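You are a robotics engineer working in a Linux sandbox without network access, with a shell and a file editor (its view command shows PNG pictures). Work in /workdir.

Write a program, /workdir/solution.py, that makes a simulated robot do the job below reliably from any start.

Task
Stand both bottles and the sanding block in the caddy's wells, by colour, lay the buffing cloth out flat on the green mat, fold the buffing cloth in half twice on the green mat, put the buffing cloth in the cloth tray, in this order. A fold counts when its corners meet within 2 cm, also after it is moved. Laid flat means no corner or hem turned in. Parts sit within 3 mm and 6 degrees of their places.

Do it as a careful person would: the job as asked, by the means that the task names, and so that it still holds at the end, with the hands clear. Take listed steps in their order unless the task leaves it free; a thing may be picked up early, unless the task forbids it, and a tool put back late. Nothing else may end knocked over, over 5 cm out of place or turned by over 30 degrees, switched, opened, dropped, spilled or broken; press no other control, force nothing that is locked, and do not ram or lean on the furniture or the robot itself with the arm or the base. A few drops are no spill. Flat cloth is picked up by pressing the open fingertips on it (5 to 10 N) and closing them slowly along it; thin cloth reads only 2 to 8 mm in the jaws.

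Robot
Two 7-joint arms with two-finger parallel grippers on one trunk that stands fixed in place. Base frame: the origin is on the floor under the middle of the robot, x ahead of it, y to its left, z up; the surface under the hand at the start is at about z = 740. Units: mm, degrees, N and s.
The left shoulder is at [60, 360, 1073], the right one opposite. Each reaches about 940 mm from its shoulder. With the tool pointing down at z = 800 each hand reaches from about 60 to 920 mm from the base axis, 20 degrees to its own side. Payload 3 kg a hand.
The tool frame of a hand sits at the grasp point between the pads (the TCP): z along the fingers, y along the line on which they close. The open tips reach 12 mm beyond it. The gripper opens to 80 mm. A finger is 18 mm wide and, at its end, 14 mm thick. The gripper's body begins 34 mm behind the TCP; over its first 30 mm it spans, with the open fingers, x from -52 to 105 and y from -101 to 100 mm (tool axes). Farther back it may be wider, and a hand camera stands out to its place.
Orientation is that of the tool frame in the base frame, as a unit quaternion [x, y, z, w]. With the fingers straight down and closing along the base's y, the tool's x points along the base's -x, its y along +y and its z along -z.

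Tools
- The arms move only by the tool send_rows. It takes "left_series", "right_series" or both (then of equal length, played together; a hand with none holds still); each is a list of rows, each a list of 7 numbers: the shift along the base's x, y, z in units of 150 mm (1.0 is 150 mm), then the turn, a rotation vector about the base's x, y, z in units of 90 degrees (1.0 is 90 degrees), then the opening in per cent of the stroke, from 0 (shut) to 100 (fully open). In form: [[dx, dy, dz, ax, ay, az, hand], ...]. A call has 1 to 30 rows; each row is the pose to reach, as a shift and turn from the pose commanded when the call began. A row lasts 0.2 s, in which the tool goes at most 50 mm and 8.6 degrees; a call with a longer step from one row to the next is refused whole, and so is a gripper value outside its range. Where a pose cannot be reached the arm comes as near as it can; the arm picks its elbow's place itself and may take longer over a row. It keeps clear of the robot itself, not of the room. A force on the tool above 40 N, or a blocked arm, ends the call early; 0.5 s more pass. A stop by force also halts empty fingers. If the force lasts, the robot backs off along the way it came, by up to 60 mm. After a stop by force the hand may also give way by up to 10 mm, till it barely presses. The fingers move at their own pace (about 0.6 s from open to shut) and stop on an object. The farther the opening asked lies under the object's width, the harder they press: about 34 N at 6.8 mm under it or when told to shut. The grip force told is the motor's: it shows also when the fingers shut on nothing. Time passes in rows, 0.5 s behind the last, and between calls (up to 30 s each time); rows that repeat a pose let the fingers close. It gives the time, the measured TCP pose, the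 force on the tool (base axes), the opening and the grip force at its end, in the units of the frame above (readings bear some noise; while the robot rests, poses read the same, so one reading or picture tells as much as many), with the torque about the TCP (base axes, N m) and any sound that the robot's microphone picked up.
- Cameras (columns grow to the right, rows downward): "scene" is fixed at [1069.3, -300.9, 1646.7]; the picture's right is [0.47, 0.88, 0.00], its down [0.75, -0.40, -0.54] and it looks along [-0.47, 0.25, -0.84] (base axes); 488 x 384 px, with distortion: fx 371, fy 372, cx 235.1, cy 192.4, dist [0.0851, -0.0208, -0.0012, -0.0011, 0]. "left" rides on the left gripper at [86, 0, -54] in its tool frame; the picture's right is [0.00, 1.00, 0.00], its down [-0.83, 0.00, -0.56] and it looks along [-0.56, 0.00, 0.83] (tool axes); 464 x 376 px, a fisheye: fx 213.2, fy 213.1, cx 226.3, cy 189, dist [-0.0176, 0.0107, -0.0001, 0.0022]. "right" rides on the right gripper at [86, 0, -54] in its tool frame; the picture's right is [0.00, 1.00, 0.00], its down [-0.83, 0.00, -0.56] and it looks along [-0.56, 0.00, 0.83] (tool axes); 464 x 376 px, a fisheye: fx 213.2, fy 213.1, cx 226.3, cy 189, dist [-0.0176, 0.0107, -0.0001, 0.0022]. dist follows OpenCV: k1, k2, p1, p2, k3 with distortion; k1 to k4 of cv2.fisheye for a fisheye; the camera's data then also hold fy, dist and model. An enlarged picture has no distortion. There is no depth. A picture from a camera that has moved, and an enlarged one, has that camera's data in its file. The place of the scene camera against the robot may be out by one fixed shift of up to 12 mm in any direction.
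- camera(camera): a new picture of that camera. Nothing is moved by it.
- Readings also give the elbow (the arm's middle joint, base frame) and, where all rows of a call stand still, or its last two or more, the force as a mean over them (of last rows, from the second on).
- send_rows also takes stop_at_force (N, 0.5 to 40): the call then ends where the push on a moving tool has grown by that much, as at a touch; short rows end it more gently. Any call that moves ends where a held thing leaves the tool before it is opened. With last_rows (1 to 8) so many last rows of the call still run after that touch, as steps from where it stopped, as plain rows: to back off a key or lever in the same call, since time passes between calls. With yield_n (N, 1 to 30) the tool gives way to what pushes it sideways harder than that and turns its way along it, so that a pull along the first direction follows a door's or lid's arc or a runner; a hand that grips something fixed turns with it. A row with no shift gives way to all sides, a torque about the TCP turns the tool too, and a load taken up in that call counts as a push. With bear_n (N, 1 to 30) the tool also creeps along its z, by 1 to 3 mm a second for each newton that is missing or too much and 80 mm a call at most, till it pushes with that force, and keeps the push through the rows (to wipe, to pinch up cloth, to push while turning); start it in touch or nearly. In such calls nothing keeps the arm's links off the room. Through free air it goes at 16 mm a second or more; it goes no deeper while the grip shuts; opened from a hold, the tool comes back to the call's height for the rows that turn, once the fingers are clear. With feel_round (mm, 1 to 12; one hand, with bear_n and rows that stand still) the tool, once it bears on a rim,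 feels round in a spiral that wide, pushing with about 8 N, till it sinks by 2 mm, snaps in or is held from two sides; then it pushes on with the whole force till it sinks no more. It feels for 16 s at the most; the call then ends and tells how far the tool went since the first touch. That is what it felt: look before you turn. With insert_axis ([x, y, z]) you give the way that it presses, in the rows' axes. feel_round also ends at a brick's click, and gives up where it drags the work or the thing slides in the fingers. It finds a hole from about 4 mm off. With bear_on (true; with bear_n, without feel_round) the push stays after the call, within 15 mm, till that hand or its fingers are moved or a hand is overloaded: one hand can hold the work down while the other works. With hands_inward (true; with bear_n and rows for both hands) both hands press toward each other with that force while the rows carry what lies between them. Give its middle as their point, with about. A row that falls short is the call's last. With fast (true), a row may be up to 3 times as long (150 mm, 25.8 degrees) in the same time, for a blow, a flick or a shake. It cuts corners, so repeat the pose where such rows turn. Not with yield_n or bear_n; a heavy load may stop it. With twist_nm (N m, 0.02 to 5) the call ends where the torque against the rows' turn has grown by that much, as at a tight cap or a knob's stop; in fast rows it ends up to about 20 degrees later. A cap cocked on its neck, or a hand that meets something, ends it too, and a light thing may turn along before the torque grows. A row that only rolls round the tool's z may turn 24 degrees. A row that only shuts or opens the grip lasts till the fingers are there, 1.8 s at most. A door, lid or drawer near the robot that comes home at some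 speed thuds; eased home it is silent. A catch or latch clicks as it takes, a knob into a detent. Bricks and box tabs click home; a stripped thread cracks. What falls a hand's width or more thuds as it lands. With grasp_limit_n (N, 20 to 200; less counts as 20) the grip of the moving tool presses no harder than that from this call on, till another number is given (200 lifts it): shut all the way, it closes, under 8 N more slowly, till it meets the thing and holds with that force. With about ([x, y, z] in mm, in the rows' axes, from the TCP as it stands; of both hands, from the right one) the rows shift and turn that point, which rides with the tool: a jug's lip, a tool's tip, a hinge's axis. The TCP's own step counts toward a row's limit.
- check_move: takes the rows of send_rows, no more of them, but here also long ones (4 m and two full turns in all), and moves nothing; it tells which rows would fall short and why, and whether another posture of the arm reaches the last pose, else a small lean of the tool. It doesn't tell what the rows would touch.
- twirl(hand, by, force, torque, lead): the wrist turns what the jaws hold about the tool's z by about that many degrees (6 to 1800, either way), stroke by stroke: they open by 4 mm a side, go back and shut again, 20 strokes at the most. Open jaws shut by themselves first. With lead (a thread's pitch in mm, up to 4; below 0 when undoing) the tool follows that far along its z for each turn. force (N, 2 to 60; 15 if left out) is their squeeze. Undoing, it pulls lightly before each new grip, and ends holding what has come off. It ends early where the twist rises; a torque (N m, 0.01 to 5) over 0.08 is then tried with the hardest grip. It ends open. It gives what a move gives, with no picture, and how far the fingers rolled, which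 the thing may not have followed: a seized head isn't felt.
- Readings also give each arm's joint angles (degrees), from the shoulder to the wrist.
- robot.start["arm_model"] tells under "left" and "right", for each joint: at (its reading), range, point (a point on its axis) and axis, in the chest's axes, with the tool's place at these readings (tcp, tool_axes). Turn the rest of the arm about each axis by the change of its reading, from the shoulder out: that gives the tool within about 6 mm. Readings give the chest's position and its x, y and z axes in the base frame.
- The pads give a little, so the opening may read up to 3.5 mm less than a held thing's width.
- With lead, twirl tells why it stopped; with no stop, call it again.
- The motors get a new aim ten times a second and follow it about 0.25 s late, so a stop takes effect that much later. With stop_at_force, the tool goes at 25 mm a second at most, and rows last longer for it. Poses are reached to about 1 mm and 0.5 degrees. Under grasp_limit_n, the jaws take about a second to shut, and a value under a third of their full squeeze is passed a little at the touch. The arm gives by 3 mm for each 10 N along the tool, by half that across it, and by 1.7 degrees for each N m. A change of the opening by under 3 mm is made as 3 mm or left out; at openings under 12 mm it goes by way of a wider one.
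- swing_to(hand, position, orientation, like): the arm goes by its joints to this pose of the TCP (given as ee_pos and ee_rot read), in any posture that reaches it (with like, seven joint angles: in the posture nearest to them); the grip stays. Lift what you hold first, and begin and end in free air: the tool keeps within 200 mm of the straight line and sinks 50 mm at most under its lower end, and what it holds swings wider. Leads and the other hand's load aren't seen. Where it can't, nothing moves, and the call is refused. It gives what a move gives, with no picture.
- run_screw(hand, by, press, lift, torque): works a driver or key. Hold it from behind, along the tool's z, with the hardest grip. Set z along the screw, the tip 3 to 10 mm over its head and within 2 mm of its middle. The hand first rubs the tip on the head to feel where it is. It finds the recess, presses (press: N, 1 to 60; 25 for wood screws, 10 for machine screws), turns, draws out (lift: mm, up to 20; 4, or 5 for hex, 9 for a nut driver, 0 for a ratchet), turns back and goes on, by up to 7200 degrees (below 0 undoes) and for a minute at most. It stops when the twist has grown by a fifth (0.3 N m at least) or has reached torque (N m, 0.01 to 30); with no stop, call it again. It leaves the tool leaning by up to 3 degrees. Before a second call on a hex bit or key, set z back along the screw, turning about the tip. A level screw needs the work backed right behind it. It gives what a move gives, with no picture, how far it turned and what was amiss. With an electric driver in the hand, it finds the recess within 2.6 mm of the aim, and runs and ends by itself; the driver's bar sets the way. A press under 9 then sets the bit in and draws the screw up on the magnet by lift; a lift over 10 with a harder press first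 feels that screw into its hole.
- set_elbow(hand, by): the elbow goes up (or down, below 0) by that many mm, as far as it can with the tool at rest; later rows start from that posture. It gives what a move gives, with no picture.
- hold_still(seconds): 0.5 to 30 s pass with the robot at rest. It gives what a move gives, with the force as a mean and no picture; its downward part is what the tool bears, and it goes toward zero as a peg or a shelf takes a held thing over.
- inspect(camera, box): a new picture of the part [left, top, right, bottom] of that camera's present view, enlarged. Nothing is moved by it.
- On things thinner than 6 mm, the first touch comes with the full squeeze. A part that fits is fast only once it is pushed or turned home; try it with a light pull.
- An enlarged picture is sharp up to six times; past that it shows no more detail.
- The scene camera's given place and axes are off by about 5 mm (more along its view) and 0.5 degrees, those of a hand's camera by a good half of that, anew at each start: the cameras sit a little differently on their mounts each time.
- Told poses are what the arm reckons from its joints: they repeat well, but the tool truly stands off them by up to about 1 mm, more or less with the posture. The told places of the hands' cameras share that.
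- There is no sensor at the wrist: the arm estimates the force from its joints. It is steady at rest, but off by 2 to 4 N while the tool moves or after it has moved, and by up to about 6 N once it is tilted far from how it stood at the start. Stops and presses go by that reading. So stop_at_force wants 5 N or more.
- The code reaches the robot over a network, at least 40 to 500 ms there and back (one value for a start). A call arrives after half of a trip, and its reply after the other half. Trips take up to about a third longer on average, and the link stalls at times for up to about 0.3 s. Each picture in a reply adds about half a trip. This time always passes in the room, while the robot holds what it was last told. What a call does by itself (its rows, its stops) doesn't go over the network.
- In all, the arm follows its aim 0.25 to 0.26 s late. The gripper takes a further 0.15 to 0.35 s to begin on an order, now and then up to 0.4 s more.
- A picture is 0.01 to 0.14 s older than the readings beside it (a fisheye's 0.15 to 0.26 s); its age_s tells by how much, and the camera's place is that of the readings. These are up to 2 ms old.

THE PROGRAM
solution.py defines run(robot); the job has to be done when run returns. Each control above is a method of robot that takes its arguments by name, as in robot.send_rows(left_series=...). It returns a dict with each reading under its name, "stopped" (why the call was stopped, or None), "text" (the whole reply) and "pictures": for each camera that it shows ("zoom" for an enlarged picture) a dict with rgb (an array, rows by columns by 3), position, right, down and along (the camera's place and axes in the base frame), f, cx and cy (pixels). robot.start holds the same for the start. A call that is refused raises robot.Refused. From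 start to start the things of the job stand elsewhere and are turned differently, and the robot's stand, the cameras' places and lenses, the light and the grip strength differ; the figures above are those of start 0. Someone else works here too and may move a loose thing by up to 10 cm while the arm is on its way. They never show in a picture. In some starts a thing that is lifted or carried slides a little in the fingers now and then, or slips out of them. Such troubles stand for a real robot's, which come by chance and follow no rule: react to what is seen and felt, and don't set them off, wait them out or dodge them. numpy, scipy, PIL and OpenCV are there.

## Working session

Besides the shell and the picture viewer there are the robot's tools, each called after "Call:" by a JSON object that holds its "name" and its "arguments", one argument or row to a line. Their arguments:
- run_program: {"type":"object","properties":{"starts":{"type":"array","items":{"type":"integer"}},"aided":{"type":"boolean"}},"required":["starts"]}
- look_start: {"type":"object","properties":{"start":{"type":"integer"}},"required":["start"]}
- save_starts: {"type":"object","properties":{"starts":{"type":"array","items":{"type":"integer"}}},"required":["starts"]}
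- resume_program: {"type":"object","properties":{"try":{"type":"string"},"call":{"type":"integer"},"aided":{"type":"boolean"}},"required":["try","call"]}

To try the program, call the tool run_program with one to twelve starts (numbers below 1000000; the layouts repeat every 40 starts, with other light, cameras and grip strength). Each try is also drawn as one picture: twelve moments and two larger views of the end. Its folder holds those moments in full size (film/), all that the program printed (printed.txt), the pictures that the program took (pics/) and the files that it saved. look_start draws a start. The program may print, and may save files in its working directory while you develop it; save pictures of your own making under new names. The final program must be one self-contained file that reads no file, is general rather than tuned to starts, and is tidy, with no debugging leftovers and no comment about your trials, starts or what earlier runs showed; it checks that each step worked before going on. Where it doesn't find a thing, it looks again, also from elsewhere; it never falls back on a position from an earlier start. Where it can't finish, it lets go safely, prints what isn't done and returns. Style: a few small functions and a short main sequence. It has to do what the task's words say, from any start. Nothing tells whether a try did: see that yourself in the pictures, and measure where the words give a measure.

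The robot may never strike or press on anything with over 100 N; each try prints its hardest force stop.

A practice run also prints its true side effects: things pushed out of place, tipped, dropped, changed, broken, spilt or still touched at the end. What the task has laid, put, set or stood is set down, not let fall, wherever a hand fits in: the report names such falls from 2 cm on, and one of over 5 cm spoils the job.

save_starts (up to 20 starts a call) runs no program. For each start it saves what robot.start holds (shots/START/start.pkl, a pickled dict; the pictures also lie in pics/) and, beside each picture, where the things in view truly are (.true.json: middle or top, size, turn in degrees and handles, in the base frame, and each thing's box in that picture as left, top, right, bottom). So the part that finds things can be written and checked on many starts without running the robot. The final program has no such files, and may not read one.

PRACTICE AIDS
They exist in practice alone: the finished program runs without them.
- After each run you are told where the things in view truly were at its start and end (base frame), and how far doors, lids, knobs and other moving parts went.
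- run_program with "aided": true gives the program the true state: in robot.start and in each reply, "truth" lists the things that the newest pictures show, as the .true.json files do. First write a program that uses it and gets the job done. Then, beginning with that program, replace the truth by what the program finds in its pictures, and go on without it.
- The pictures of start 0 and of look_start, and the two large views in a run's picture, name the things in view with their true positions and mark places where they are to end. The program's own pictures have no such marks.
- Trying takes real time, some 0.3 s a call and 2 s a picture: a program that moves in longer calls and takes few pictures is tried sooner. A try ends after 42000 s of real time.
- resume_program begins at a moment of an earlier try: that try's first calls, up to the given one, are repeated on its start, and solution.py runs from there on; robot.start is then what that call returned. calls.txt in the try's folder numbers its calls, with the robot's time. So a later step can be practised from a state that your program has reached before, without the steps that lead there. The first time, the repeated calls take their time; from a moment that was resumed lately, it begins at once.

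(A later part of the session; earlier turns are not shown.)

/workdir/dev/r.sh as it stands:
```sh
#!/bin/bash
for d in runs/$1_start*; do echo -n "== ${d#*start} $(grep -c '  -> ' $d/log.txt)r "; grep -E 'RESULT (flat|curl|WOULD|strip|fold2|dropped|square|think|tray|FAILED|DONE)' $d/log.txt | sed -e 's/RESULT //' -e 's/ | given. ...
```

Call:
{"name": "run_program", "arguments": {
  "starts": [90,126,128,129,136,121,124,132,135,123,125,131],
  "aided": true
}}

```text
start 90: the program ran to its end; ended at 977 s after 440 calls; force stops 1, the hardest at 45 N; side effects: none; picture: runs/195_start90/film.png
truly, at the start (base frame, mm): polish bottle middle [723.0, -358.0, 790.0], turned -23.0 degrees; sealant bottle middle [512.0, -224.0, 786.0], turned -68.0 degrees; sanding block middle [518.0, -330.0, 763.0], turned 68.0 degrees; buffing cloth middle [532.0, 72.0, 763.0], its own corners [[583.0, 62.0, 743.0], [606.0, 138.0, 762.0], [506.0, 39.0, 754.0], [528.0, -27.0, 746.0]], 21% lying open; green mat top [627.0, 96.0, 742.0], turned 87.0 degrees; cloth tray top [695.0, 418.0, 744.0], turned 85.0 degrees; wiring chart middle [290.0, -675.0, 930.0], turned 87.0 degrees; breakout box middle [445.0, -685.0, 786.0], turned 87.0 degrees; left lamp cluster middle [441.0, -890.0, 804.0], turned 87.0 degrees; green plug middle [556.0, -616.0, 746.0], turned 87.0 degrees; right lamp cluster middle [466.0, -481.0, 804.0], turned 87.0 degrees; blue plug middle [559.0, -566.0, 746.0], turned 87.0 degrees; blue plug middle [562.0, -517.0, 746.0], turned 87.0 degrees; cloth tray middle [695.0, 418.0, 752.0], turned 85.0 degrees; red plug middle [565.0, -467.0, 746.0], turned 87.0 degrees; blue test lead middle [679.0, -549.0, 742.0]
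truly, at the end (base frame, mm): polish bottle middle [742.0, -183.0, 798.0], turned -46.0 degrees; sealant bottle middle [684.0, -179.0, 794.0], turned -77.0 degrees; sanding block middle [623.0, -175.0, 771.0], turned 177.0 degrees; buffing cloth middle [696.0, 425.0, 749.0], its own corners [[628.0, 351.0, 745.0], [621.0, 357.0, 745.0], [624.0, 366.0, 757.0], [621.0, 364.0, 745.0]], 27% lying open; green mat top [627.0, 96.0, 742.0], turned 87.0 degrees; cloth tray top [695.0, 418.0, 744.0], turned 85.0 degrees; right lamp cluster middle [466.0, -481.0, 804.0], turned 87.0 degrees; wiring chart middle [290.0, -675.0, 930.0], turned 87.0 degrees

start 126: the program ran to its end; ended at 781 s after 371 calls; force stops 0; side effects: none; picture: runs/195_start126/film.png
truly, at the start (base frame, mm): polish bottle middle [523.0, 111.0, 790.0], turned 143.0 degrees; sealant bottle middle [874.0, 12.0, 786.0], turned 113.0 degrees; sanding block middle [604.0, 213.0, 763.0], turned -174.0 degrees; buffing cloth middle [796.0, -281.0, 759.0], its own corners [[747.0, -244.0, 743.0], [695.0, -300.0, 768.0], [840.0, -295.0, 743.0], [838.0, -186.0, 743.0]], 27% lying open; green mat top [748.0, -235.0, 742.0], turned -104.0 degrees; cloth tray top [692.0, -598.0, 744.0], turned -119.0 degrees; polishing caddy middle [744.0, 44.0, 754.0], turned -14.0 degrees; cloth tray middle [692.0, -598.0, 752.0], turned -119.0 degrees; red test lead middle [787.0, 311.0, 742.0]; red plug middle [897.0, 259.0, 746.0], turned -104.0 degrees; blue test lead middle [811.0, 408.0, 742.0]; red plug middle [908.0, 307.0, 746.0], turned -104.0 degrees
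truly, at the end (base frame, mm): polish bottle middle [682.0, 56.0, 798.0], turned 171.0 degrees; sealant bottle middle [738.0, 42.0, 794.0], turned 160.0 degrees; sanding block middle [794.0, 28.0, 780.0], turned -15.0 degrees; buffing cloth middle [700.0, -615.0, 749.0], its own corners [[685.0, -524.0, 755.0], [684.0, -519.0, 748.0], [694.0, -514.0, 753.0], [694.0, -514.0, 761.0]], 27% lying open; green mat top [748.0, -235.0, 742.0], turned -104.0 degrees; cloth tray top [692.0, -598.0, 744.0], turned -119.0 degrees

start 128: the program ran to its end; ended at 724 s after 336 calls; force stops 0; side effects: none; picture: runs/195_start128/film.png
truly, at the start (base frame, mm): polish bottle middle [382.0, 305.0, 790.0], turned 10.0 degrees; sealant bottle middle [747.0, 486.0, 786.0], turned 31.0 degrees; sanding block middle [571.0, 453.0, 763.0], turned -23.0 degrees; buffing cloth middle [795.0, 211.0, 761.0], its own corners [[737.0, 230.0, 743.0], [708.0, 159.0, 754.0], [852.0, 227.0, 746.0], [837.0, 322.0, 754.0]], 24% lying open; green mat top [728.0, 127.0, 742.0], turned -80.0 degrees; cloth tray top [667.0, -244.0, 744.0], turned -74.0 degrees; polishing caddy middle [614.0, 381.0, 754.0], turned 10.0 degrees; red test lead middle [548.0, 644.0, 742.0]; red plug middle [670.0, 639.0, 746.0], turned -80.0 degrees; red plug middle [661.0, 688.0, 746.0], turned -80.0 degrees
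truly, at the end (base frame, mm): polish bottle middle [553.0, 368.0, 798.0], turned 61.0 degrees; sealant bottle middle [610.0, 378.0, 794.0], turned 63.0 degrees; sanding block middle [670.0, 387.0, 779.0], turned 10.0 degrees; buffing cloth middle [680.0, -258.0, 751.0], its own corners [[595.0, -210.0, 747.0], [594.0, -210.0, 755.0], [596.0, -211.0, 756.0], [595.0, -205.0, 745.0]], 24% lying open; green mat top [728.0, 127.0, 742.0], turned -80.0 degrees; cloth tray top [667.0, -244.0, 744.0], turned -74.0 degrees

start 129: the program ran to its end; ended at 762 s after 341 calls; force stops 0; side effects: none; picture: runs/195_start129/film.png
truly, at the start (base frame, mm): polish bottle middle [442.0, 392.0, 790.0], turned 20.0 degrees; sealant bottle middle [742.0, 475.0, 786.0], turned -79.0 degrees; sanding block middle [531.0, 466.0, 763.0], turned 99.0 degrees; buffing cloth middle [697.0, 166.0, 764.0], its own corners [[642.0, 178.0, 743.0], [634.0, 95.0, 753.0], [737.0, 210.0, 743.0], [690.0, 285.0, 751.0]], 21% lying open; green mat top [695.0, 104.0, 742.0], turned -82.0 degrees; cloth tray top [690.0, -249.0, 744.0], turned -79.0 degrees; cloth tray middle [690.0, -249.0, 752.0], turned -79.0 degrees; blue test lead middle [515.0, 725.0, 742.0]; red test lead middle [529.0, 626.0, 742.0]
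truly, at the end (base frame, mm): polish bottle middle [525.0, 353.0, 798.0], turned 13.0 degrees; sealant bottle middle [583.0, 360.0, 794.0], turned -51.0 degrees; sanding block middle [644.0, 369.0, 771.0], turned 8.0 degrees; buffing cloth middle [694.0, -259.0, 749.0], its own corners [[614.0, -197.0, 747.0], [616.0, -195.0, 761.0], [612.0, -211.0, 754.0], [613.0, -209.0, 745.0]], 26% lying open; green mat top [695.0, 104.0, 742.0], turned -82.0 degrees; cloth tray top [690.0, -249.0, 744.0], turned -79.0 degrees

start 136: the program ran to its end; ended at 1191 s after 530 calls; force stops 0; side effects: none; picture: runs/195_start136/film.png
truly, at the start (base frame, mm): polish bottle middle [577.0, 442.0, 790.0], turned 43.0 degrees; sealant bottle middle [776.0, 553.0, 786.0], turned -138.0 degrees; sanding block middle [706.0, 540.0, 763.0], turned -161.0 degrees; buffing cloth middle [726.0, 51.0, 761.0], its own corners [[687.0, 90.0, 743.0], [637.0, 21.0, 757.0], [748.0, 90.0, 748.0], [761.0, 142.0, 745.0]], 20% lying open; green mat top [739.0, 107.0, 742.0], turned -79.0 degrees; cloth tray top [715.0, -262.0, 744.0], turned -65.0 degrees; polishing caddy middle [620.0, 359.0, 754.0], turned 11.0 degrees; red test lead middle [549.0, 621.0, 742.0]; cloth tray middle [715.0, -262.0, 752.0], turned -65.0 degrees; red plug middle [670.0, 618.0, 746.0], turned -79.0 degrees
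truly, at the end (base frame, mm): polish bottle middle [558.0, 349.0, 798.0], turned 60.0 degrees; sealant bottle middle [616.0, 360.0, 794.0], turned 105.0 degrees; sanding block middle [676.0, 371.0, 771.0], turned 11.0 degrees; buffing cloth middle [724.0, -267.0, 749.0], its own corners [[634.0, -236.0, 752.0], [632.0, -239.0, 752.0], [644.0, -208.0, 745.0], [634.0, -219.0, 753.0]], 27% lying open; green mat top [739.0, 107.0, 742.0], turned -79.0 degrees; cloth tray top [715.0, -262.0, 744.0], turned -65.0 degrees

start 121: the program ran to its end; ended at 806 s after 380 calls; force stops 0; side effects: none; picture: runs/195_start121/film.png
truly, at the start (base frame, mm): polish bottle middle [469.0, 362.0, 790.0], turned 165.0 degrees; sealant bottle middle [713.0, 391.0, 786.0], turned 54.0 degrees; sanding block middle [623.0, 385.0, 763.0], turned 14.0 degrees; buffing cloth middle [671.0, 64.0, 763.0], its own corners [[608.0, 93.0, 746.0], [598.0, 2.0, 760.0], [724.0, 95.0, 743.0], [688.0, 166.0, 743.0]], 23% lying open; green mat top [676.0, 40.0, 742.0], turned -90.0 degrees; cloth tray top [654.0, -304.0, 744.0], turned -99.0 degrees; cloth tray middle [654.0, -304.0, 752.0], turned -99.0 degrees; blue test lead middle [590.0, 681.0, 742.0]; red test lead middle [590.0, 581.0, 742.0]
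truly, at the end (base frame, mm): polish bottle middle [546.0, 311.0, 798.0], turned 175.0 degrees; sealant bottle middle [604.0, 310.0, 794.0], turned 82.0 degrees; sanding block middle [666.0, 310.0, 771.0], turned 0.0 degrees; buffing cloth middle [668.0, -303.0, 749.0], its own corners [[629.0, -210.0, 745.0], [622.0, -217.0, 745.0], [621.0, -219.0, 757.0], [631.0, -206.0, 755.0]], 27% lying open; green mat top [676.0, 40.0, 742.0], turned -90.0 degrees; cloth tray top [654.0, -304.0, 744.0], turned -99.0 degrees

start 124: the program ran to its end; ended at 802 s after 353 calls; force stops 3, the hardest at 50 N; side effects: none; picture: runs/195_start124/film.png
truly, at the start (base frame, mm): polish bottle middle [500.0, 271.0, 790.0], turned -180.0 degrees; sealant bottle middle [717.0, 332.0, 786.0], turned 171.0 degrees; sanding block middle [834.0, 325.0, 763.0], turned 152.0 degrees; buffing cloth middle [665.0, 28.0, 765.0], its own corners [[630.0, 94.0, 743.0], [582.0, 19.0, 763.0], [744.0, 19.0, 743.0], [751.0, 83.0, 754.0]], 23% lying open; green mat top [695.0, -17.0, 742.0], turned -94.0 degrees; cloth tray top [596.0, -376.0, 744.0], turned -103.0 degrees; polishing caddy middle [645.0, 258.0, 754.0], turned -4.0 degrees; cloth tray middle [596.0, -376.0, 752.0], turned -103.0 degrees; red test lead middle [644.0, 529.0, 742.0]; red plug middle [760.0, 495.0, 746.0], turned -94.0 degrees
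truly, at the end (base frame, mm): polish bottle middle [582.0, 262.0, 798.0], turned -158.0 degrees; sealant bottle middle [641.0, 258.0, 794.0], turned 162.0 degrees; sanding block middle [703.0, 253.0, 771.0], turned -4.0 degrees; buffing cloth middle [601.0, -384.0, 749.0], its own corners [[555.0, -305.0, 747.0], [556.0, -297.0, 745.0], [548.0, -304.0, 753.0], [554.0, -292.0, 751.0]], 26% lying open; green mat top [695.0, -17.0, 742.0], turned -94.0 degrees; cloth tray top [596.0, -376.0, 744.0], turned -103.0 degrees

start 132: the program ran to its end; ended at 1228 s after 491 calls; force stops 0; side effects: none; picture: runs/195_start132/film.png
truly, at the start (base frame, mm): polish bottle middle [434.0, 390.0, 790.0], turned -80.0 degrees; sealant bottle middle [597.0, 360.0, 786.0], turned -23.0 degrees; sanding block middle [666.0, 415.0, 763.0], turned 30.0 degrees; buffing cloth middle [685.0, 35.0, 764.0], its own corners [[624.0, 109.0, 743.0], [599.0, 32.0, 760.0], [769.0, 46.0, 743.0], [734.0, 107.0, 764.0]], 22% lying open; green mat top [680.0, 2.0, 742.0], turned -88.0 degrees; cloth tray top [650.0, -344.0, 744.0], turned -91.0 degrees; polishing caddy middle [600.0, 270.0, 754.0], turned 2.0 degrees; red test lead middle [570.0, 539.0, 742.0]; red plug middle [690.0, 518.0, 746.0], turned -88.0 degrees; red plug middle [688.0, 568.0, 746.0], turned -88.0 degrees; right lamp cluster middle [785.0, 591.0, 804.0], turned -88.0 degrees; blue test lead middle [567.0, 639.0, 742.0]; blue plug middle [686.0, 618.0, 746.0], turned -88.0 degrees; cloth tray middle [650.0, -344.0, 752.0], turned -91.0 degrees; blue plug middle [685.0, 668.0, 746.0], turned -88.0 degrees; green plug middle [683.0, 718.0, 746.0], turned -88.0 degrees
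truly, at the end (base frame, mm): polish bottle middle [539.0, 268.0, 798.0], turned -47.0 degrees; sealant bottle middle [596.0, 270.0, 794.0], turned 11.0 degrees; sanding block middle [659.0, 272.0, 771.0], turned 2.0 degrees; buffing cloth middle [653.0, -353.0, 749.0], its own corners [[588.0, -287.0, 757.0], [585.0, -285.0, 749.0], [586.0, -280.0, 750.0], [591.0, -268.0, 750.0]], 27% lying open; green mat top [680.0, 2.0, 742.0], turned -88.0 degrees; cloth tray top [650.0, -344.0, 744.0], turned -91.0 degrees

start 135: the program ran to its end; ended at 895 s after 407 calls; force stops 0; side effects: none; picture: runs/195_start135/film.png
truly, at the start (base frame, mm): polish bottle middle [963.0, -306.0, 790.0], turned 12.0 degrees; sealant bottle middle [618.0, -353.0, 786.0], turned -155.0 degrees; sanding block middle [696.0, -257.0, 763.0], turned -53.0 degrees; buffing cloth middle [751.0, 13.0, 763.0], its own corners [[817.0, -12.0, 743.0], [830.0, 69.0, 770.0], [699.0, -29.0, 749.0], [746.0, -82.0, 745.0]], 22% lying open; green mat top [724.0, 32.0, 742.0], turned 98.0 degrees; cloth tray top [680.0, 388.0, 744.0], turned 114.0 degrees; wiring chart middle [545.0, -790.0, 930.0], turned 98.0 degrees; right lamp cluster middle [679.0, -565.0, 804.0], turned 98.0 degrees; breakout box middle [699.0, -769.0, 786.0], turned 98.0 degrees; cloth tray middle [680.0, 388.0, 752.0], turned 114.0 degrees
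truly, at the end (base frame, mm): polish bottle middle [891.0, -217.0, 798.0], turned -27.0 degrees; sealant bottle middle [835.0, -226.0, 794.0], turned 156.0 degrees; sanding block middle [773.0, -235.0, 771.0], turned -172.0 degrees; buffing cloth middle [678.0, 399.0, 749.0], its own corners [[653.0, 303.0, 753.0], [650.0, 305.0, 755.0], [653.0, 301.0, 745.0], [649.0, 305.0, 746.0]], 25% lying open; green mat top [724.0, 32.0, 742.0], turned 98.0 degrees; cloth tray top [680.0, 388.0, 744.0], turned 114.0 degrees

start 123: the program ran to its end; ended at 1005 s after 436 calls; force stops 0; side effects: none; picture: runs/195_start123/film.png
truly, at the start (base frame, mm): polish bottle middle [803.0, -377.0, 790.0], turned 156.0 degrees; sealant bottle middle [525.0, -371.0, 786.0], turned -92.0 degrees; sanding block middle [627.0, -382.0, 763.0], turned -106.0 degrees; buffing cloth middle [662.0, -13.0, 762.0], its own corners [[716.0, -37.0, 743.0], [752.0, 25.0, 758.0], [599.0, -42.0, 743.0], [603.0, -103.0, 747.0]], 23% lying open; green mat top [650.0, -18.0, 742.0], turned 93.0 degrees; cloth tray top [747.0, 351.0, 744.0], turned 92.0 degrees; wiring chart middle [407.0, -824.0, 930.0], turned 93.0 degrees; right lamp cluster middle [559.0, -609.0, 804.0], turned 93.0 degrees; breakout box middle [562.0, -815.0, 786.0], turned 93.0 degrees; cloth tray middle [747.0, 351.0, 752.0], turned 92.0 degrees
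truly, at the end (base frame, mm): polish bottle middle [799.0, -280.0, 798.0], turned 128.0 degrees; sealant bottle middle [740.0, -283.0, 794.0], turned -69.0 degrees; sanding block middle [678.0, -286.0, 771.0], turned -177.0 degrees; buffing cloth middle [749.0, 359.0, 749.0], its own corners [[681.0, 288.0, 757.0], [687.0, 287.0, 754.0], [684.0, 280.0, 746.0], [683.0, 285.0, 745.0]], 25% lying open; green mat top [650.0, -18.0, 742.0], turned 93.0 degrees; cloth tray top [747.0, 351.0, 744.0], turned 92.0 degrees; right lamp cluster middle [559.0, -609.0, 804.0], turned 93.0 degrees

start 125: the program ran to its end; ended at 858 s after 389 calls; force stops 0; side effects: none; picture: runs/195_start125/film.png
truly, at the start (base frame, mm): polish bottle middle [763.0, -383.0, 790.0], turned -50.0 degrees; sealant bottle middle [537.0, -292.0, 786.0], turned -34.0 degrees; sanding block middle [659.0, -336.0, 763.0], turned -30.0 degrees; buffing cloth middle [646.0, 117.0, 762.0], its own corners [[696.0, 48.0, 743.0], [738.0, 115.0, 757.0], [568.0, 120.0, 743.0], [608.0, 59.0, 754.0]], 24% lying open; green mat top [686.0, 50.0, 742.0], turned 86.0 degrees; cloth tray top [773.0, 383.0, 744.0], turned 80.0 degrees; right lamp cluster middle [518.0, -525.0, 804.0], turned 86.0 degrees; red plug middle [621.0, -462.0, 746.0], turned 86.0 degrees; polishing caddy middle [736.0, -225.0, 754.0], turned 176.0 degrees; red plug middle [617.0, -512.0, 746.0], turned 86.0 degrees
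truly, at the end (base frame, mm): polish bottle middle [799.0, -229.0, 798.0], turned -66.0 degrees; sealant bottle middle [741.0, -225.0, 794.0], turned -83.0 degrees; sanding block middle [679.0, -221.0, 771.0], turned -4.0 degrees; buffing cloth middle [782.0, 378.0, 749.0], its own corners [[711.0, 301.0, 754.0], [707.0, 310.0, 747.0], [709.0, 316.0, 745.0], [709.0, 318.0, 763.0]], 26% lying open; green mat top [686.0, 50.0, 742.0], turned 86.0 degrees; cloth tray top [773.0, 383.0, 744.0], turned 80.0 degrees; right lamp cluster middle [518.0, -525.0, 804.0], turned 86.0 degrees; wiring chart middle [339.0, -717.0, 930.0], turned 86.0 degrees

start 131: the program ran to its end; ended at 924 s after 389 calls; force stops 0; side effects: none; picture: runs/195_start131/film.png
truly, at the start (base frame, mm): polish bottle middle [938.0, -283.0, 790.0], turned -44.0 degrees; sealant bottle middle [469.0, -95.0, 786.0], turned 95.0 degrees; sanding block middle [856.0, -231.0, 763.0], turned -79.0 degrees; buffing cloth middle [661.0, 138.0, 764.0], its own corners [[701.0, 86.0, 743.0], [754.0, 137.0, 759.0], [579.0, 119.0, 743.0], [617.0, 55.0, 746.0]], 23% lying open; green mat top [698.0, 151.0, 742.0], turned 88.0 degrees; cloth tray top [759.0, 525.0, 744.0], turned 113.0 degrees; wiring chart middle [382.0, -629.0, 930.0], turned 88.0 degrees; breakout box middle [537.0, -634.0, 786.0], turned 88.0 degrees; left lamp cluster middle [539.0, -840.0, 804.0], turned 88.0 degrees; green plug middle [646.0, -563.0, 746.0], turned 88.0 degrees; right lamp cluster middle [552.0, -430.0, 804.0], turned 88.0 degrees; blue plug middle [648.0, -513.0, 746.0], turned 88.0 degrees; blue plug middle [649.0, -463.0, 746.0], turned 88.0 degrees; red plug middle [651.0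, -413.0, 746.0], turned 88.0 degrees; blue test lead middle [767.0, -492.0, 742.0]
truly, at the end (base frame, mm): polish bottle middle [820.0, -124.0, 798.0], turned 22.0 degrees; sealant bottle middle [763.0, -121.0, 794.0], turned -14.0 degrees; sanding block middle [701.0, -119.0, 771.0], turned -2.0 degrees; buffing cloth middle [757.0, 540.0, 748.0], its own corners [[723.0, 445.0, 751.0], [723.0, 448.0, 749.0], [718.0, 455.0, 754.0], [723.0, 445.0, 753.0]], 27% lying open; green mat top [698.0, 151.0, 742.0], turned 88.0 degrees; cloth tray top [759.0, 525.0, 744.0], turned 113.0 degrees; wiring chart middle [382.0, -629.0, 930.0], turned 88.0 degrees; right lamp cluster middle [552.0, -430.0, 804.0], turned 88.0 degrees
```

```bash
cd /workdir; dev/r.sh 195 | sed 's/WOULD //g'
```

```text
== 121 5r F0.98;B -1,-5,7;A 5,-3,2;B 4,-2,6;A 10,7,0;f 2.6 2.5 30;SQ 3,-4,1 1,-3,12 -8,-9,18 =13/22~21 n86;sweep;SQ 3,-4,0 2,-3,9 -4,-3,11 =7/13~13 eh8;T 4,-4,0 3,-5,14 -15,0,13 =19/23~21 n93 eh8;T 10,-5,0 17,-6,9 1,0,11 =18/20~19 eh7;ratchet 26 30;T 9,-4,0 13,-5,10 -2,0,12 =16/17~18 eh8;DONE (16, 17);
== 123 6r F0.98;B -1,-5,0;A 8,-5,0 et18;B 7,-6,-3;A 10,-5,0 et17;A 10,-5,0 et16;A 10,-5,0 et17;do;f 3.0 2.7 30;SQ 6,-5,-1 3,-14,15 -5,-8,15 =14/21~19 n90;sweep;SQ 6,-5,-1 4,-12,11 -3,-2,13 =13/17~15;T 3,-3,0 -7,-17,11 -19,-3,12 =22/25~25 n90;ratchet 18 22;T 5,-1,1 -3,-4,10 -5,2,12 =10/15~14 n92;T 5,-1,1 -2,-4,9 -3,2,12 =9/14~15 n91 eh8;DONE (9, 14);
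== 124 3r F0.96;B 3,-7,2;A 8,0,4;B 5,-2,2;A 10,7,5;f 3.2 3.1 30;SQ -6,1,1 4,15,7 -12,14,9 =19/21~18 n92 eh19 eb17;SQ -2,2,1 10,14,3 -2,15,6 =17/17~13 eh16 eb16;T -8,-1,2 2,4,7 -13,8,8 =16/17~16 n92 eh9;ratchet 6 14;T -8,-1,2 4,3,6 -9,6,8 =13/14~14 n93 eh9;DONE (13, 14);
== 125 4r F0.98;B 4,-3,2;A 14,7,3;B 6,0,4;f 2.6 3.0 30;SQ 1,0,4 -6,-10,26 -27,-23,33 =36/48~37 n79 et24 es16 eh15;sweep2;SQ 2,1,3 4,-8,13 -7,-4,21 =11/23~22 n83 eh8;sweep2;SQ 2,1,3 3,-9,12 -6,-6,20 =11/22~21 n84;SQ 2,1,4 4,-7,11 -1,-1,21 =8/21~22 n84;is;do;T 1,-0,4 4,-9,15 -14,-6,21 =18/26~26 n80;T 6,2,2 15,-3,9 -2,0,18 =17/19~20 n88;is;do;DONE (17, 19);
== 126 5r F0.96;B 6,-11,1 eb12;A 9,-3,2;B -3,-1,9;A 10,5,1;f 2.5 3.2 30;SQ -0,-2,6 -3,2,15 -15,-0,6 =15/16~17 n92 es11;SQ 5,-4,6 7,-2,14 -5,-3,8 =12/16~14 es8;T 4,-4,6 3,-4,12 -15,-2,5 =20/20~20 n93 es9;T 10,-5,5 10,-5,13 -3,-4,7 =13/17~15;DONE (13, 17);
== 128 3r F0.99;B 5,-9,3;A 12,8,0;B 5,-1,2;f 3.2 5.0 30;SQ -1,-2,3 -4,-0,13 -15,-1,12 =16/20~18 n91;SQ -0,-2,2 -2,1,11 -4,-1,12 =4/13~11 n93;T -11,1,2 -13,3,10 -18,2,11 =18/21~19 n92 es7;T -5,1,2 -5,3,10 -8,3,11 =8/14~15 n93;T -5,1,2 -5,2,10 -6,0,11 =6/13~12 n93;DONE (6, 13);
== 129 3r F0.99;B 2,-6,1;A 12,6,1;B 5,-2,0;f 2.4 10.8 30;SQ -2,0,2 -7,0,16 -26,5,11 =26/28~24 n82;SQ 7,-2,1 11,-2,15 -4,3,8 =15/19~12 n92 es11;T 3,-3,1 -0,-6,16 -19,-0,10 =22/24~22 n92 es8;T 13,-3,1 11,-5,16 -4,1,9 =17/20~15 n93 es9;T 12,-3,2 13,-6,16 -2,1,9 =16/21~15 n93 es9;DONE (16, 21);
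== 131 4r F0.97;B 1,-5,-2;A 12,2,2;B 6,-1,1;f 2.7 2.6 30;SQ 4,-4,-1 3,0,2 -10,5,3 =16/16~17;SQ 7,-5,-1 8,-2,1 -2,3,2 =13/13~15;T 6,-4,-1 4,-2,2 -20,6,-4 =28/28~27 es8 eb11;ratchet 15 30;T 3,1,2 3,1,4 -8,2,5 =11/12~16 eb10;DONE (11, 12);
== 132 11r F0.97;B 5,-4,-2;A 4,1,5;A 8,4,4;f 3.0 3.0 30;SQ 5,-4,-1 12,-10,5 1,-13,6 =16/17~20 n92;ratchet 22 22;SQ -1,3,1 2,1,7 -3,-7,8 =10/12~14 n92 eh7;T 1,2,2 3,-1,7 -19,1,9 =22/22~26 n90;T 3,0,1 16,-5,2 -2,-4,8 =18/19~20;ratchet 27 30;T 5,-1,1 17,-5,1 -2,-3,8 =19/20~20;do;DONE (19, 20);
== 135 5r F0.97;B 1,-5,2;A 8,7,9;B 4,-1,4;f 2.6 2.9 30;SQ -4,-1,2 3,-3,9 -7,-10,14 =12/19~18 n91 eh9;sweep;SQ -3,-1,2 2,-3,9 -6,-6,12 =9/15~14 eh7;T -9,-0,2 -7,-3,10 -18,-5,14 =18/23~21 n90 eh7;T -5,1,1 -2,-1,8 -5,1,10 =6/11~11 eh7;DONE (6, 11);
== 136 15r F0.97;B 14,-7,-8 eb9;A 12,3,-9 eb10;B 7,-4,-2;A 12,4,-8 eb9;f 3.2 2.7 30;SQ 8,-7,0 -2,1,10 -22,8,6 =33/34~28 n91 es8 eh9;SQ 17,-14,-4 15,-6,5 0,0,4 =22/23~21;ratchet 24 30;SQ 20,-17,-5 17,-7,3 2,-0,2 =27/27~18 es8 eh11;SQ 20,-17,-5 18,-7,2 3,0,2 =27/27~21 eh9;do;T 19,-15,-7 13,-8,2 -4,-2,1 =26/28~25;ratchet 22 30;T 21,-17,-6 14,-7,2 -1,-2,1 =28/28~23 eh7;ratchet 25 30;T 25,-22,-7 18,-9,1 2,-3,0 =33/34~19 es10 eh17;do;DONE (33, 34);
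== 90 7r F0.96;B -2,-5,2 et9;A 9,-8,7;A 15,5,7;f 3.0 3.0 30;SQ 2,-6,1 -5,7,0 -13,4,11 =18/21~19 n91 es8;SQ 7,-7,1 3,3,0 0,0,10 =11/14~11 es8;T 5,-8,1 3,1,0 -31,15,8 =42/43~35 n87 es17 eh10;T 26,-20,0 27,-12,0 5,4,9 =33/33~31 es10 eh29;ratchet 30 30;T 20,-16,0 18,-8,0 -0,-1,12 =26/28~26 n90 es9 eh25;ratchet 29 30;T 12,-8,0 7,-1,0 -2,-3,12 =16/20~16 n90 es9 eh13;DONE (16, 20);
```

```bash
cd /workdir && cat src/c2_parts.py | sed -n 1,12p; sed -n '100,229p' src/c2_parts.py; for s in 126 128; do echo == $s; awk '/^tray/{exit} {print}' runs/195_start$s/log.txt | grep -v settle | cut -c1-170 | head -24; done
```

```text
# ---------------------------------------------------------------- filling the caddy

PLAY = 22.0             # by which the open fingers are wider than a part
SKIM, SLIDE = 10.0, 21.0        # room under a carried part: over the bench, and over things, as it may slide in the fingers


def holding(hand, shape, place, yaw, tilt, depth):
    """The pose that holds a part at a place; the fingers tilt about the line on which they close."""
    width = shape.size[1 if shape.round or abs(wrap(yaw - place[3], 180)) < 45 else 0]
    return pose(place, place[2] + shape.top - depth, yaw_for(hand, place, yaw), tilt * way(yaw), width + PLAY)
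def take_back(rig, hand, path, start):
    """Carries a part, if it is still held, back along its path and sets it down where it was taken."""
    if rig.opening(hand) > 15:
        reached = np.argmin([norm(q - rig.measured(hand, 0)) for q in path])
        rig.move({hand: [changed(q, z=q[2] + SLIDE) for q in path[reached::-1]]}, step=28, exact=True)
        rig.move({hand: [start]}, step=5, exact=True, stop_at_force=8)


def lower_part(rig, hand, goal):
    """Lowers the held part till it stands, feeling for the hole if it meets a rim. Tells whether it went down."""
    def height():
        return rig.pos(hand)[2] - goal[2]

    if rig.move({hand: [changed(goal, z=goal[2] + 20 + SLIDE, gap=0)]}, step=20, exact=True) or not grips(rig, hand, goal):
        return False
    rig.move({hand: [changed(goal, z=goal[2] - 2, gap=0)]}, step=5, exact=True, stop_at_force=8)
    log('seat', (rig.pos(hand) - goal[:3]).round(1), rig.read[hand + '_ft_force'])
    for _ in range(2):
        if 3 < height() < 19 and grips(rig, hand, goal):
            rig.move({hand: [changed(rig.measured(hand, 0), z=goal[2] - 1)]}, step=3, exact=True, stop_at_force=10)
            log('pushed', (rig.pos(hand) - goal[:3]).round(1))
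    if 13 < height() < 26 and grips(rig, hand, goal):
        rig.grip([hand], [0] * 3, bear_n=10, feel_round=6, insert_axis=[0, 0, -1])
        log('felt', (rig.pos(hand) - goal[:3]).round(1))
    return height() <= 13


def release_part(rig, hand, q):
    rig.grip([hand], [min(max(rig.opening(hand), q[6] - PLAY - 3) + 16, 80)])
    rig.rise(hand, max(rig.pos(hand)[2], BENCH + 170))


def seat_part(rig, hand, part, take, give, beside, obstacles):
    """Takes a part into its well from the side. One that has slid in the fingers or will not go in is stood back
    on the bench. Tells whether it was held all the way."""
    if not take_part(rig, hand, part, take):
        return False
    start, gate = rig.aim[hand], give[:2] + 75 * beside
    detour, radius = 90 * left_of(unit(gate - start[:2])), np.linalg.norm(part.shape.body[:, :2], axis=1).max()
    path = min((carry_way(radius, start, give, vias, obstacles) for vias in
                ([], [gate], *([(start[:2] + gate) / 2 + k * detour, gate] for k in (-1, 1)))),
               key=lambda poses: sum(q[2] - start[2] + 10 for q in poses))
    stopped = rig.move({hand: path}, step=28, exact=True)
    log('carried', [int(q[2] - start[2]) for q in path], rig.opening(hand))
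    if stopped or not grips(rig, hand, give) or not lower_part(rig, hand, give):
        take_back(rig, hand, path, start)
    kept = grips(rig, hand, give)
    release_part(rig, hand, give)
    return kept


def ways_up(hand, shape, place, obstacles):
    """Costs and poses for taking a fallen part near its top and setting it down upright."""
    xy = place[:2] + (shape.size[0] / 2 - 9) * way(place[3])
    low, high = shape.top / 2 if len(shape.pieces) > 1 else shape.top - 9, shape.size[0] - 9
    spots = [xy] + [xy + 60 * way(a) for a in range(0, 360, 60)]
    for flip, tilt in itertools.product((1, -1), (10, 20, 28, 36, 45)):
        yaw, gap = place[3] + 90 - 90 * flip, shape.size[1] + PLAY
        after = flip * min(90 - tilt, 62 if high < 50 else 80)
        take = pose(xy, BENCH + low, yaw_for(hand, xy, yaw), -flip * tilt * way(yaw), gap)
        gives = [pose(s, BENCH + high + 1, yaw_for(hand, s, a), after * way(a), gap)
                 for s in spots if np.linalg.norm(obstacles[:, :2] - s, axis=1).min() > 55 or s is xy
                 for a in heading(flip * outward(hand, s)) + np.arange(-60, 61, 20)]
        cost, give = min(((awkwardness(hand, q, obstacles) + max(0, stretch(hand, changed(q, lean=(0, 0))) - ARM_SPAN + 30), q)
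                          for q in gives), key=first)
        yield cost + awkwardness(hand, take, obstacles) + 90 - tilt - 0.7 * abs(after), take, give


def stand_up(rig, hand, part, obstacles):
    """Turns a fallen part upright. One that lies where the hand cannot do that is slid toward a better place instead."""
    def best(shift):
        return min(ways_up(hand, part.shape, part.place + [*shift, 0, 0], obstacles), key=first)

    cost, take, give = best((0, 0))
    log('stand up', round(cost), take.round(), give.round())
    if cost > 200:
        away, rig.obstacles = min(map(way, range(0, 360, 45)), key=lambda w: best(35 * w)[0]), obstacles
        nudge(rig, part.place[:2], away, 35 * away, BENCH + part.shape.top - 3)
        rig.obstacles = NOTHING
        park(rig)
    elif take_part(rig, hand, part, take):
        start = rig.aim[hand]
        path = carry_way(part.shape.size[0], changed(start, z=give[2] + 12), changed(give, z=give[2] + 12), [], obstacles)
        if rig.move({hand: path}, step=28, exact=True):
            take_back(rig, hand, path, start)
        else:
            rig.move({hand: [changed(give, z=give[2] - 3, gap=0)]}, step=5, exact=True, stop_at_force=6)
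        log('stood', [int(q[2] - give[2]) for q in path], (rig.pos(hand) - give[:3]).round())
        release_part(rig, hand, give)


def fill_caddy(rig, mat, tray):
    """Stands the three parts in their wells. Returns points all over the filled caddy."""
    side = -np.sign(mat.local(tray.centre)[1])
    hand, around = 'left' if side > 0 else 'right', mat.at(0, side * 310)
    parts = make_parts()
    loose, misses, calibrated = parts, 0, False
    for attempt in range(24):
        cam = look_over_parts(rig, hand, around, misses)
        dbg_pic(rig, 'wide')
        caddy = spot_caddy(cam, parts, around)
        misses += 1
        if misses > 7:
            break
        if caddy is None:
            continue
        around = (mat.at(0, side * 330) + caddy[:2]) / 2
        if not calibrated:
            calibrated = calibrate(rig, hand, parts, caddy)
            cam = remounted(cam, rig.mount[hand])
        caddy, loose = check_caddy(rig, hand, parts, caddy)
        sleeves = np.vstack([put(p.sleeve[1::2], caddy) for p in parts])
        if not loose:
            return np.vstack([put(p.shape.skin, p.place) for p in parts] + [sleeves])
        if not all(spot_part(cam, p, caddy) for p in loose):
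            continue
        misses, clutter = 0, spot_clutter(cam, caddy, mat)
        if parts[0] in loose and parts[0].upset:
            find_block_top(rig, hand, parts[0], attempt < 16)
        rig.settle(hand, ELBOW_IN)
        fallen, upright = ([p for p in loose if p.shape.fallen == state] for state in (True, False))
        part, cost, take, give = next_part(hand, parts, upright, caddy, clutter) if upright else [np.inf] * 4
        if fallen and cost > 100:
            part = fallen[attempt % len(fallen)]
        obstacles = np.vstack([surroundings(part, parts, caddy, clutter), sleeves])
        if part.shape.fallen:
            stand_up(rig, hand, part, obstacles)
        else:
            part.upset |= not seat_part(rig, hand, part, take, give, side * mat.axes[1], obstacles)
    raise Failed('not in the caddy: ' + ', '.join(p.name for p in loose))
== 126
p01_wide t 7.7 call 6 []
caddy [740.   43.8 740.  166.3] 0.78 0.73
calibrated [742.3  44.4 740.  166.1] 0.96 [-2.41 -0.04 -5.42 -0.19  0.16  0.11]
p02_close t 22.7 call 14 [[44.3, 30.9, -22.8, 94.4, 15.4, 47.6, -79.0]]
   seated? sanding block 0.54 0.43 0.65
   seated? sealant bottle 0.59 0.43 0.66
   seated? polish bottle 0.38 0.3 0.57
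close [741.8  45.  740.  166.3] [744.0, 44.0, 754.0]
   sanding block [601.2 215.7 740.    4.8] 0.99 False
   sealant bottle [870.4  12.8 740.  -32.5] 0.7 False
   polish bottle False 0.5 False
p03_wide t 27.3 call 16 []
caddy [740.   46.2 740.  167. ] 0.62 0.7
p04_close t 30.7 call 18 [[45.1, 30.7, -23.8, 95.3, 16.1, 46.7, -79.8]]
   seated? sanding block 0.54 0.43 0.66
   seated? sealant bottle 0.6 0.41 0.66
   seated? polish bottle 0.39 0.29 0.57
close [741.9  45.  740.  166.3] [744.0, 44.0, 754.0]
   sanding block [601.2 215.7 740.    4.8] 0.5 False
p05_wide t 34.2 call 20 []
caddy [741.2  44.6 740.  166. ] 0.88 0.75
p06_close t 37.6 call 22 [[43.9, 30.9, -22.5, 94.3, 15.6, 47.5, -79.1]]
   seated? sanding block 0.54 0.43 0.65
   seated? sealant bottle 0.6 0.43 0.66
== 128
p01_wide t 7.3 call 6 []
caddy [614.8 375.1 740.  189.6] 0.9 0.74
calibrated [613.3 381.1 740.  189.7] 0.97 [ 0.89  2.7  -0.49 -0.4   0.17 -0.06]
p02_close t 23.5 call 14 [[11.3, -1.6, -12.9, 138.8, -0.5, 32.6, -69.7]]
   seated? sanding block 0.55 0.44 0.66
   seated? sealant bottle 0.57 0.44 0.65
   seated? polish bottle 0.35 0.28 0.55
close [612.9 381.4 740.  189.8] [614.0, 381.0, 754.0]
   sanding block [568.7 453.7 740.  -22.9] 1.0 False
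   sealant bottle [744.2 486.5 740.   10.1] 0.77 False
   polish bottle [380.3 304.7 740.    1.4] 0.87 False
order [('sanding block', 5), ('sealant bottle', 1), ('polish bottle', 8)]
hover sanding block [ 2.1 -1.5  0.  -0.2] 0.98 [569. 454. 777. -23.   0.  -0.  52.]
p03_hover t 34.0 call 18 [[2.2, 22.5, -11.4, 133.2, 10.5, 25.2, -40.7]]
grip 30.0 22.4 [571.1 452.3 776.7]
carried [10, 10, 10, 10, 10, 10, 49, 49, 49, 49] 30.0
  STOP call 23 stopped in row 7 (left hand): the force on the tool changed by as much as was asked; the commanded pose now lies on the row's line, as far along as the too
seat [-0.1 -0.7 16.6] [-2.8, 0.7, 0.5]
  STOP call 24 stopped in row 4 (left hand): the force on the tool changed by as much as was asked; the commanded pose now lies on the row's line, as far along as the too
pushed [-0.1  0.4 15.6]
  STOP call 25 stopped in row 4 (left hand): the force on the tool changed by as much as was asked; the commanded pose now lies on the row's line, as far along as the too
pushed [ 1.3  0.1 14.5]
  call 26 the left tool went since the first touch: [5.4, -4.4, -8.1]
felt [ 6.  -4.3  6.2]
```

```bash
cd /workdir; grep -A12 '^felt' runs/195_start128/log.txt | grep -v STOP | cut -c1-130 | head -14; echo; grep -E '^(hover|grip|seat |pushed|felt|close)|since the first' runs/195_start126/log.txt | cut -c1-110 | tail -22; echo; for d in runs/195_start* runs/186_start*; do echo -n "${d#*start}: "; grep -A9 '^hover sanding' $d/log.txt 2>/dev/null | grep -E '^(seat |felt)' | sed 's/\] .*/]/' | tr -s ' ' | tr '\n' ' '; echo; done | tr '\n' ';'
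```

```text
felt [ 6.  -4.3  6.2]
settle left [16.8, -6.9, -20.5, 108.4, -2.3, 78.2, 1.6] -> [25.4, -7.3, -28.5, 108.3, -3.4, 78.2, 2.5] 1.1 None
p04_wide t 70.9 call 31 []
caddy [612.7 377.7 740.  188.6] 0.88 0.7
p05_close t 74.6 call 33 [[35.6, -2.5, -37.6, 139.2, -3.0, 32.7, -67.9]]
   seated? sanding block 0.94 0.84 0.85
   seated? sealant bottle 0.6 0.39 0.66
   seated? polish bottle 0.35 0.28 0.56
close [613.3 378.  740.  188.6] [614.0, 378.0, 754.0]
   sealant bottle [744.3 486.3 740.   18.1] 0.79 False
   polish bottle [380.9 304.8 740.   11.3] 0.87 False
order [('sealant bottle', 1), ('polish bottle', 8)]
hover sealant bottle [ 1.6 -0.7  0.   5.1] 0.92 [744. 486. 804. -42.   0.  -0.  56.]

close [741.8  45.  740.  166.3] [744.0, 44.0, 754.0]
close [741.9  45.  740.  166.3] [744.0, 44.0, 754.0]
close [741.9  44.8 740.  166.3] [744.0, 44.0, 754.0]
hover sanding block [-0.6 -1.2  0.  -0.7] 0.95 [ 602.  215.  777. -174.  -12.   -1.   52.]
grip 29.9 22.2 [602.2 213.8 777.2]
seat [ 0.4 -0.1 16.4] [2.4, 0.7, 1.8]
pushed [ 0.3  0.5 15.4]
pushed [ 0.9  0.1 14.3]
  call 33 the left tool went since the first touch: [0.1, -4.3, -6.1]
felt [ 0.6 -4.4  8.1]
close [740.8  41.9 740.  165.4] [743.0, 41.0, 754.0]
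hover sealant bottle [  3.8   1.2   0.  -25. ] 0.75 [ 870.   13.  811. -197.   34.  -11.   56.]
grip 32.2 21.5 [873.6  13.8 810.6]
seat [ 0.4  0.3 -0.6] [0.0, 1.4, 5.0]
close [740.7  41.4 740.  165.3] [743.0, 41.0, 754.0]
hover polish bottle [ 1.6 -3.5  0.   8.2] 0.91 [520. 114. 812. -73.   0.  -0.  66.]
grip 42.1 21.8 [521.  110.5 811.4]
seat [ 0.6 -0.2 -0.8] [1.0, -0.1, 4.1]
close [740.9  41.6 740.  165.5] [743.0, 41.0, 754.0]

121: seat [ 0. 0.2 -0.4] ;123: seat [0.6 0.3 0.3] ;124: seat [-0.3 -0.6 -0.5] ;125: seat [-0.2 0.4 -0.2] ;126: seat [ 0.4 -0.1 16.4] ;128: seat [-0.1 -0.7 16.6] ;129: seat [-0.3 0.8 -0.1] ;131: seat [ 0.7 0.7 27.9] seat [-0.3 -0.2 -0.7] ;132: seat [ 0.7 -0.3 0.1] ;135: seat [-0.3 -0.7 0.5] ;136: seat [ 0.3 -0.2 0.2] ;90: seat [-0. -0.2 0.3] ;82: seat [-0.3 -0.2 -0.5] ;83: seat [0.4 0.2 0.3] ;85: seat [ 0.2 0.3 -0.3] ;86: seat [ 0.6 0.2 -0.5] ;87: seat [ 0.2 0. -0.2] ;88: seat [0.3 0.5 0.2] ;90: ;92: seat [ 0.3 -0.3 -0.1] ;94: seat [-0.3 0.7 -0.5] ;95: seat [-0.6 -0. 0.1] ;96: seat [-0.2 0.3 -1. ] ;97: seat [ 0.5 -0.1 27.1] seat [ 0. -0.1 0.2] ;
```

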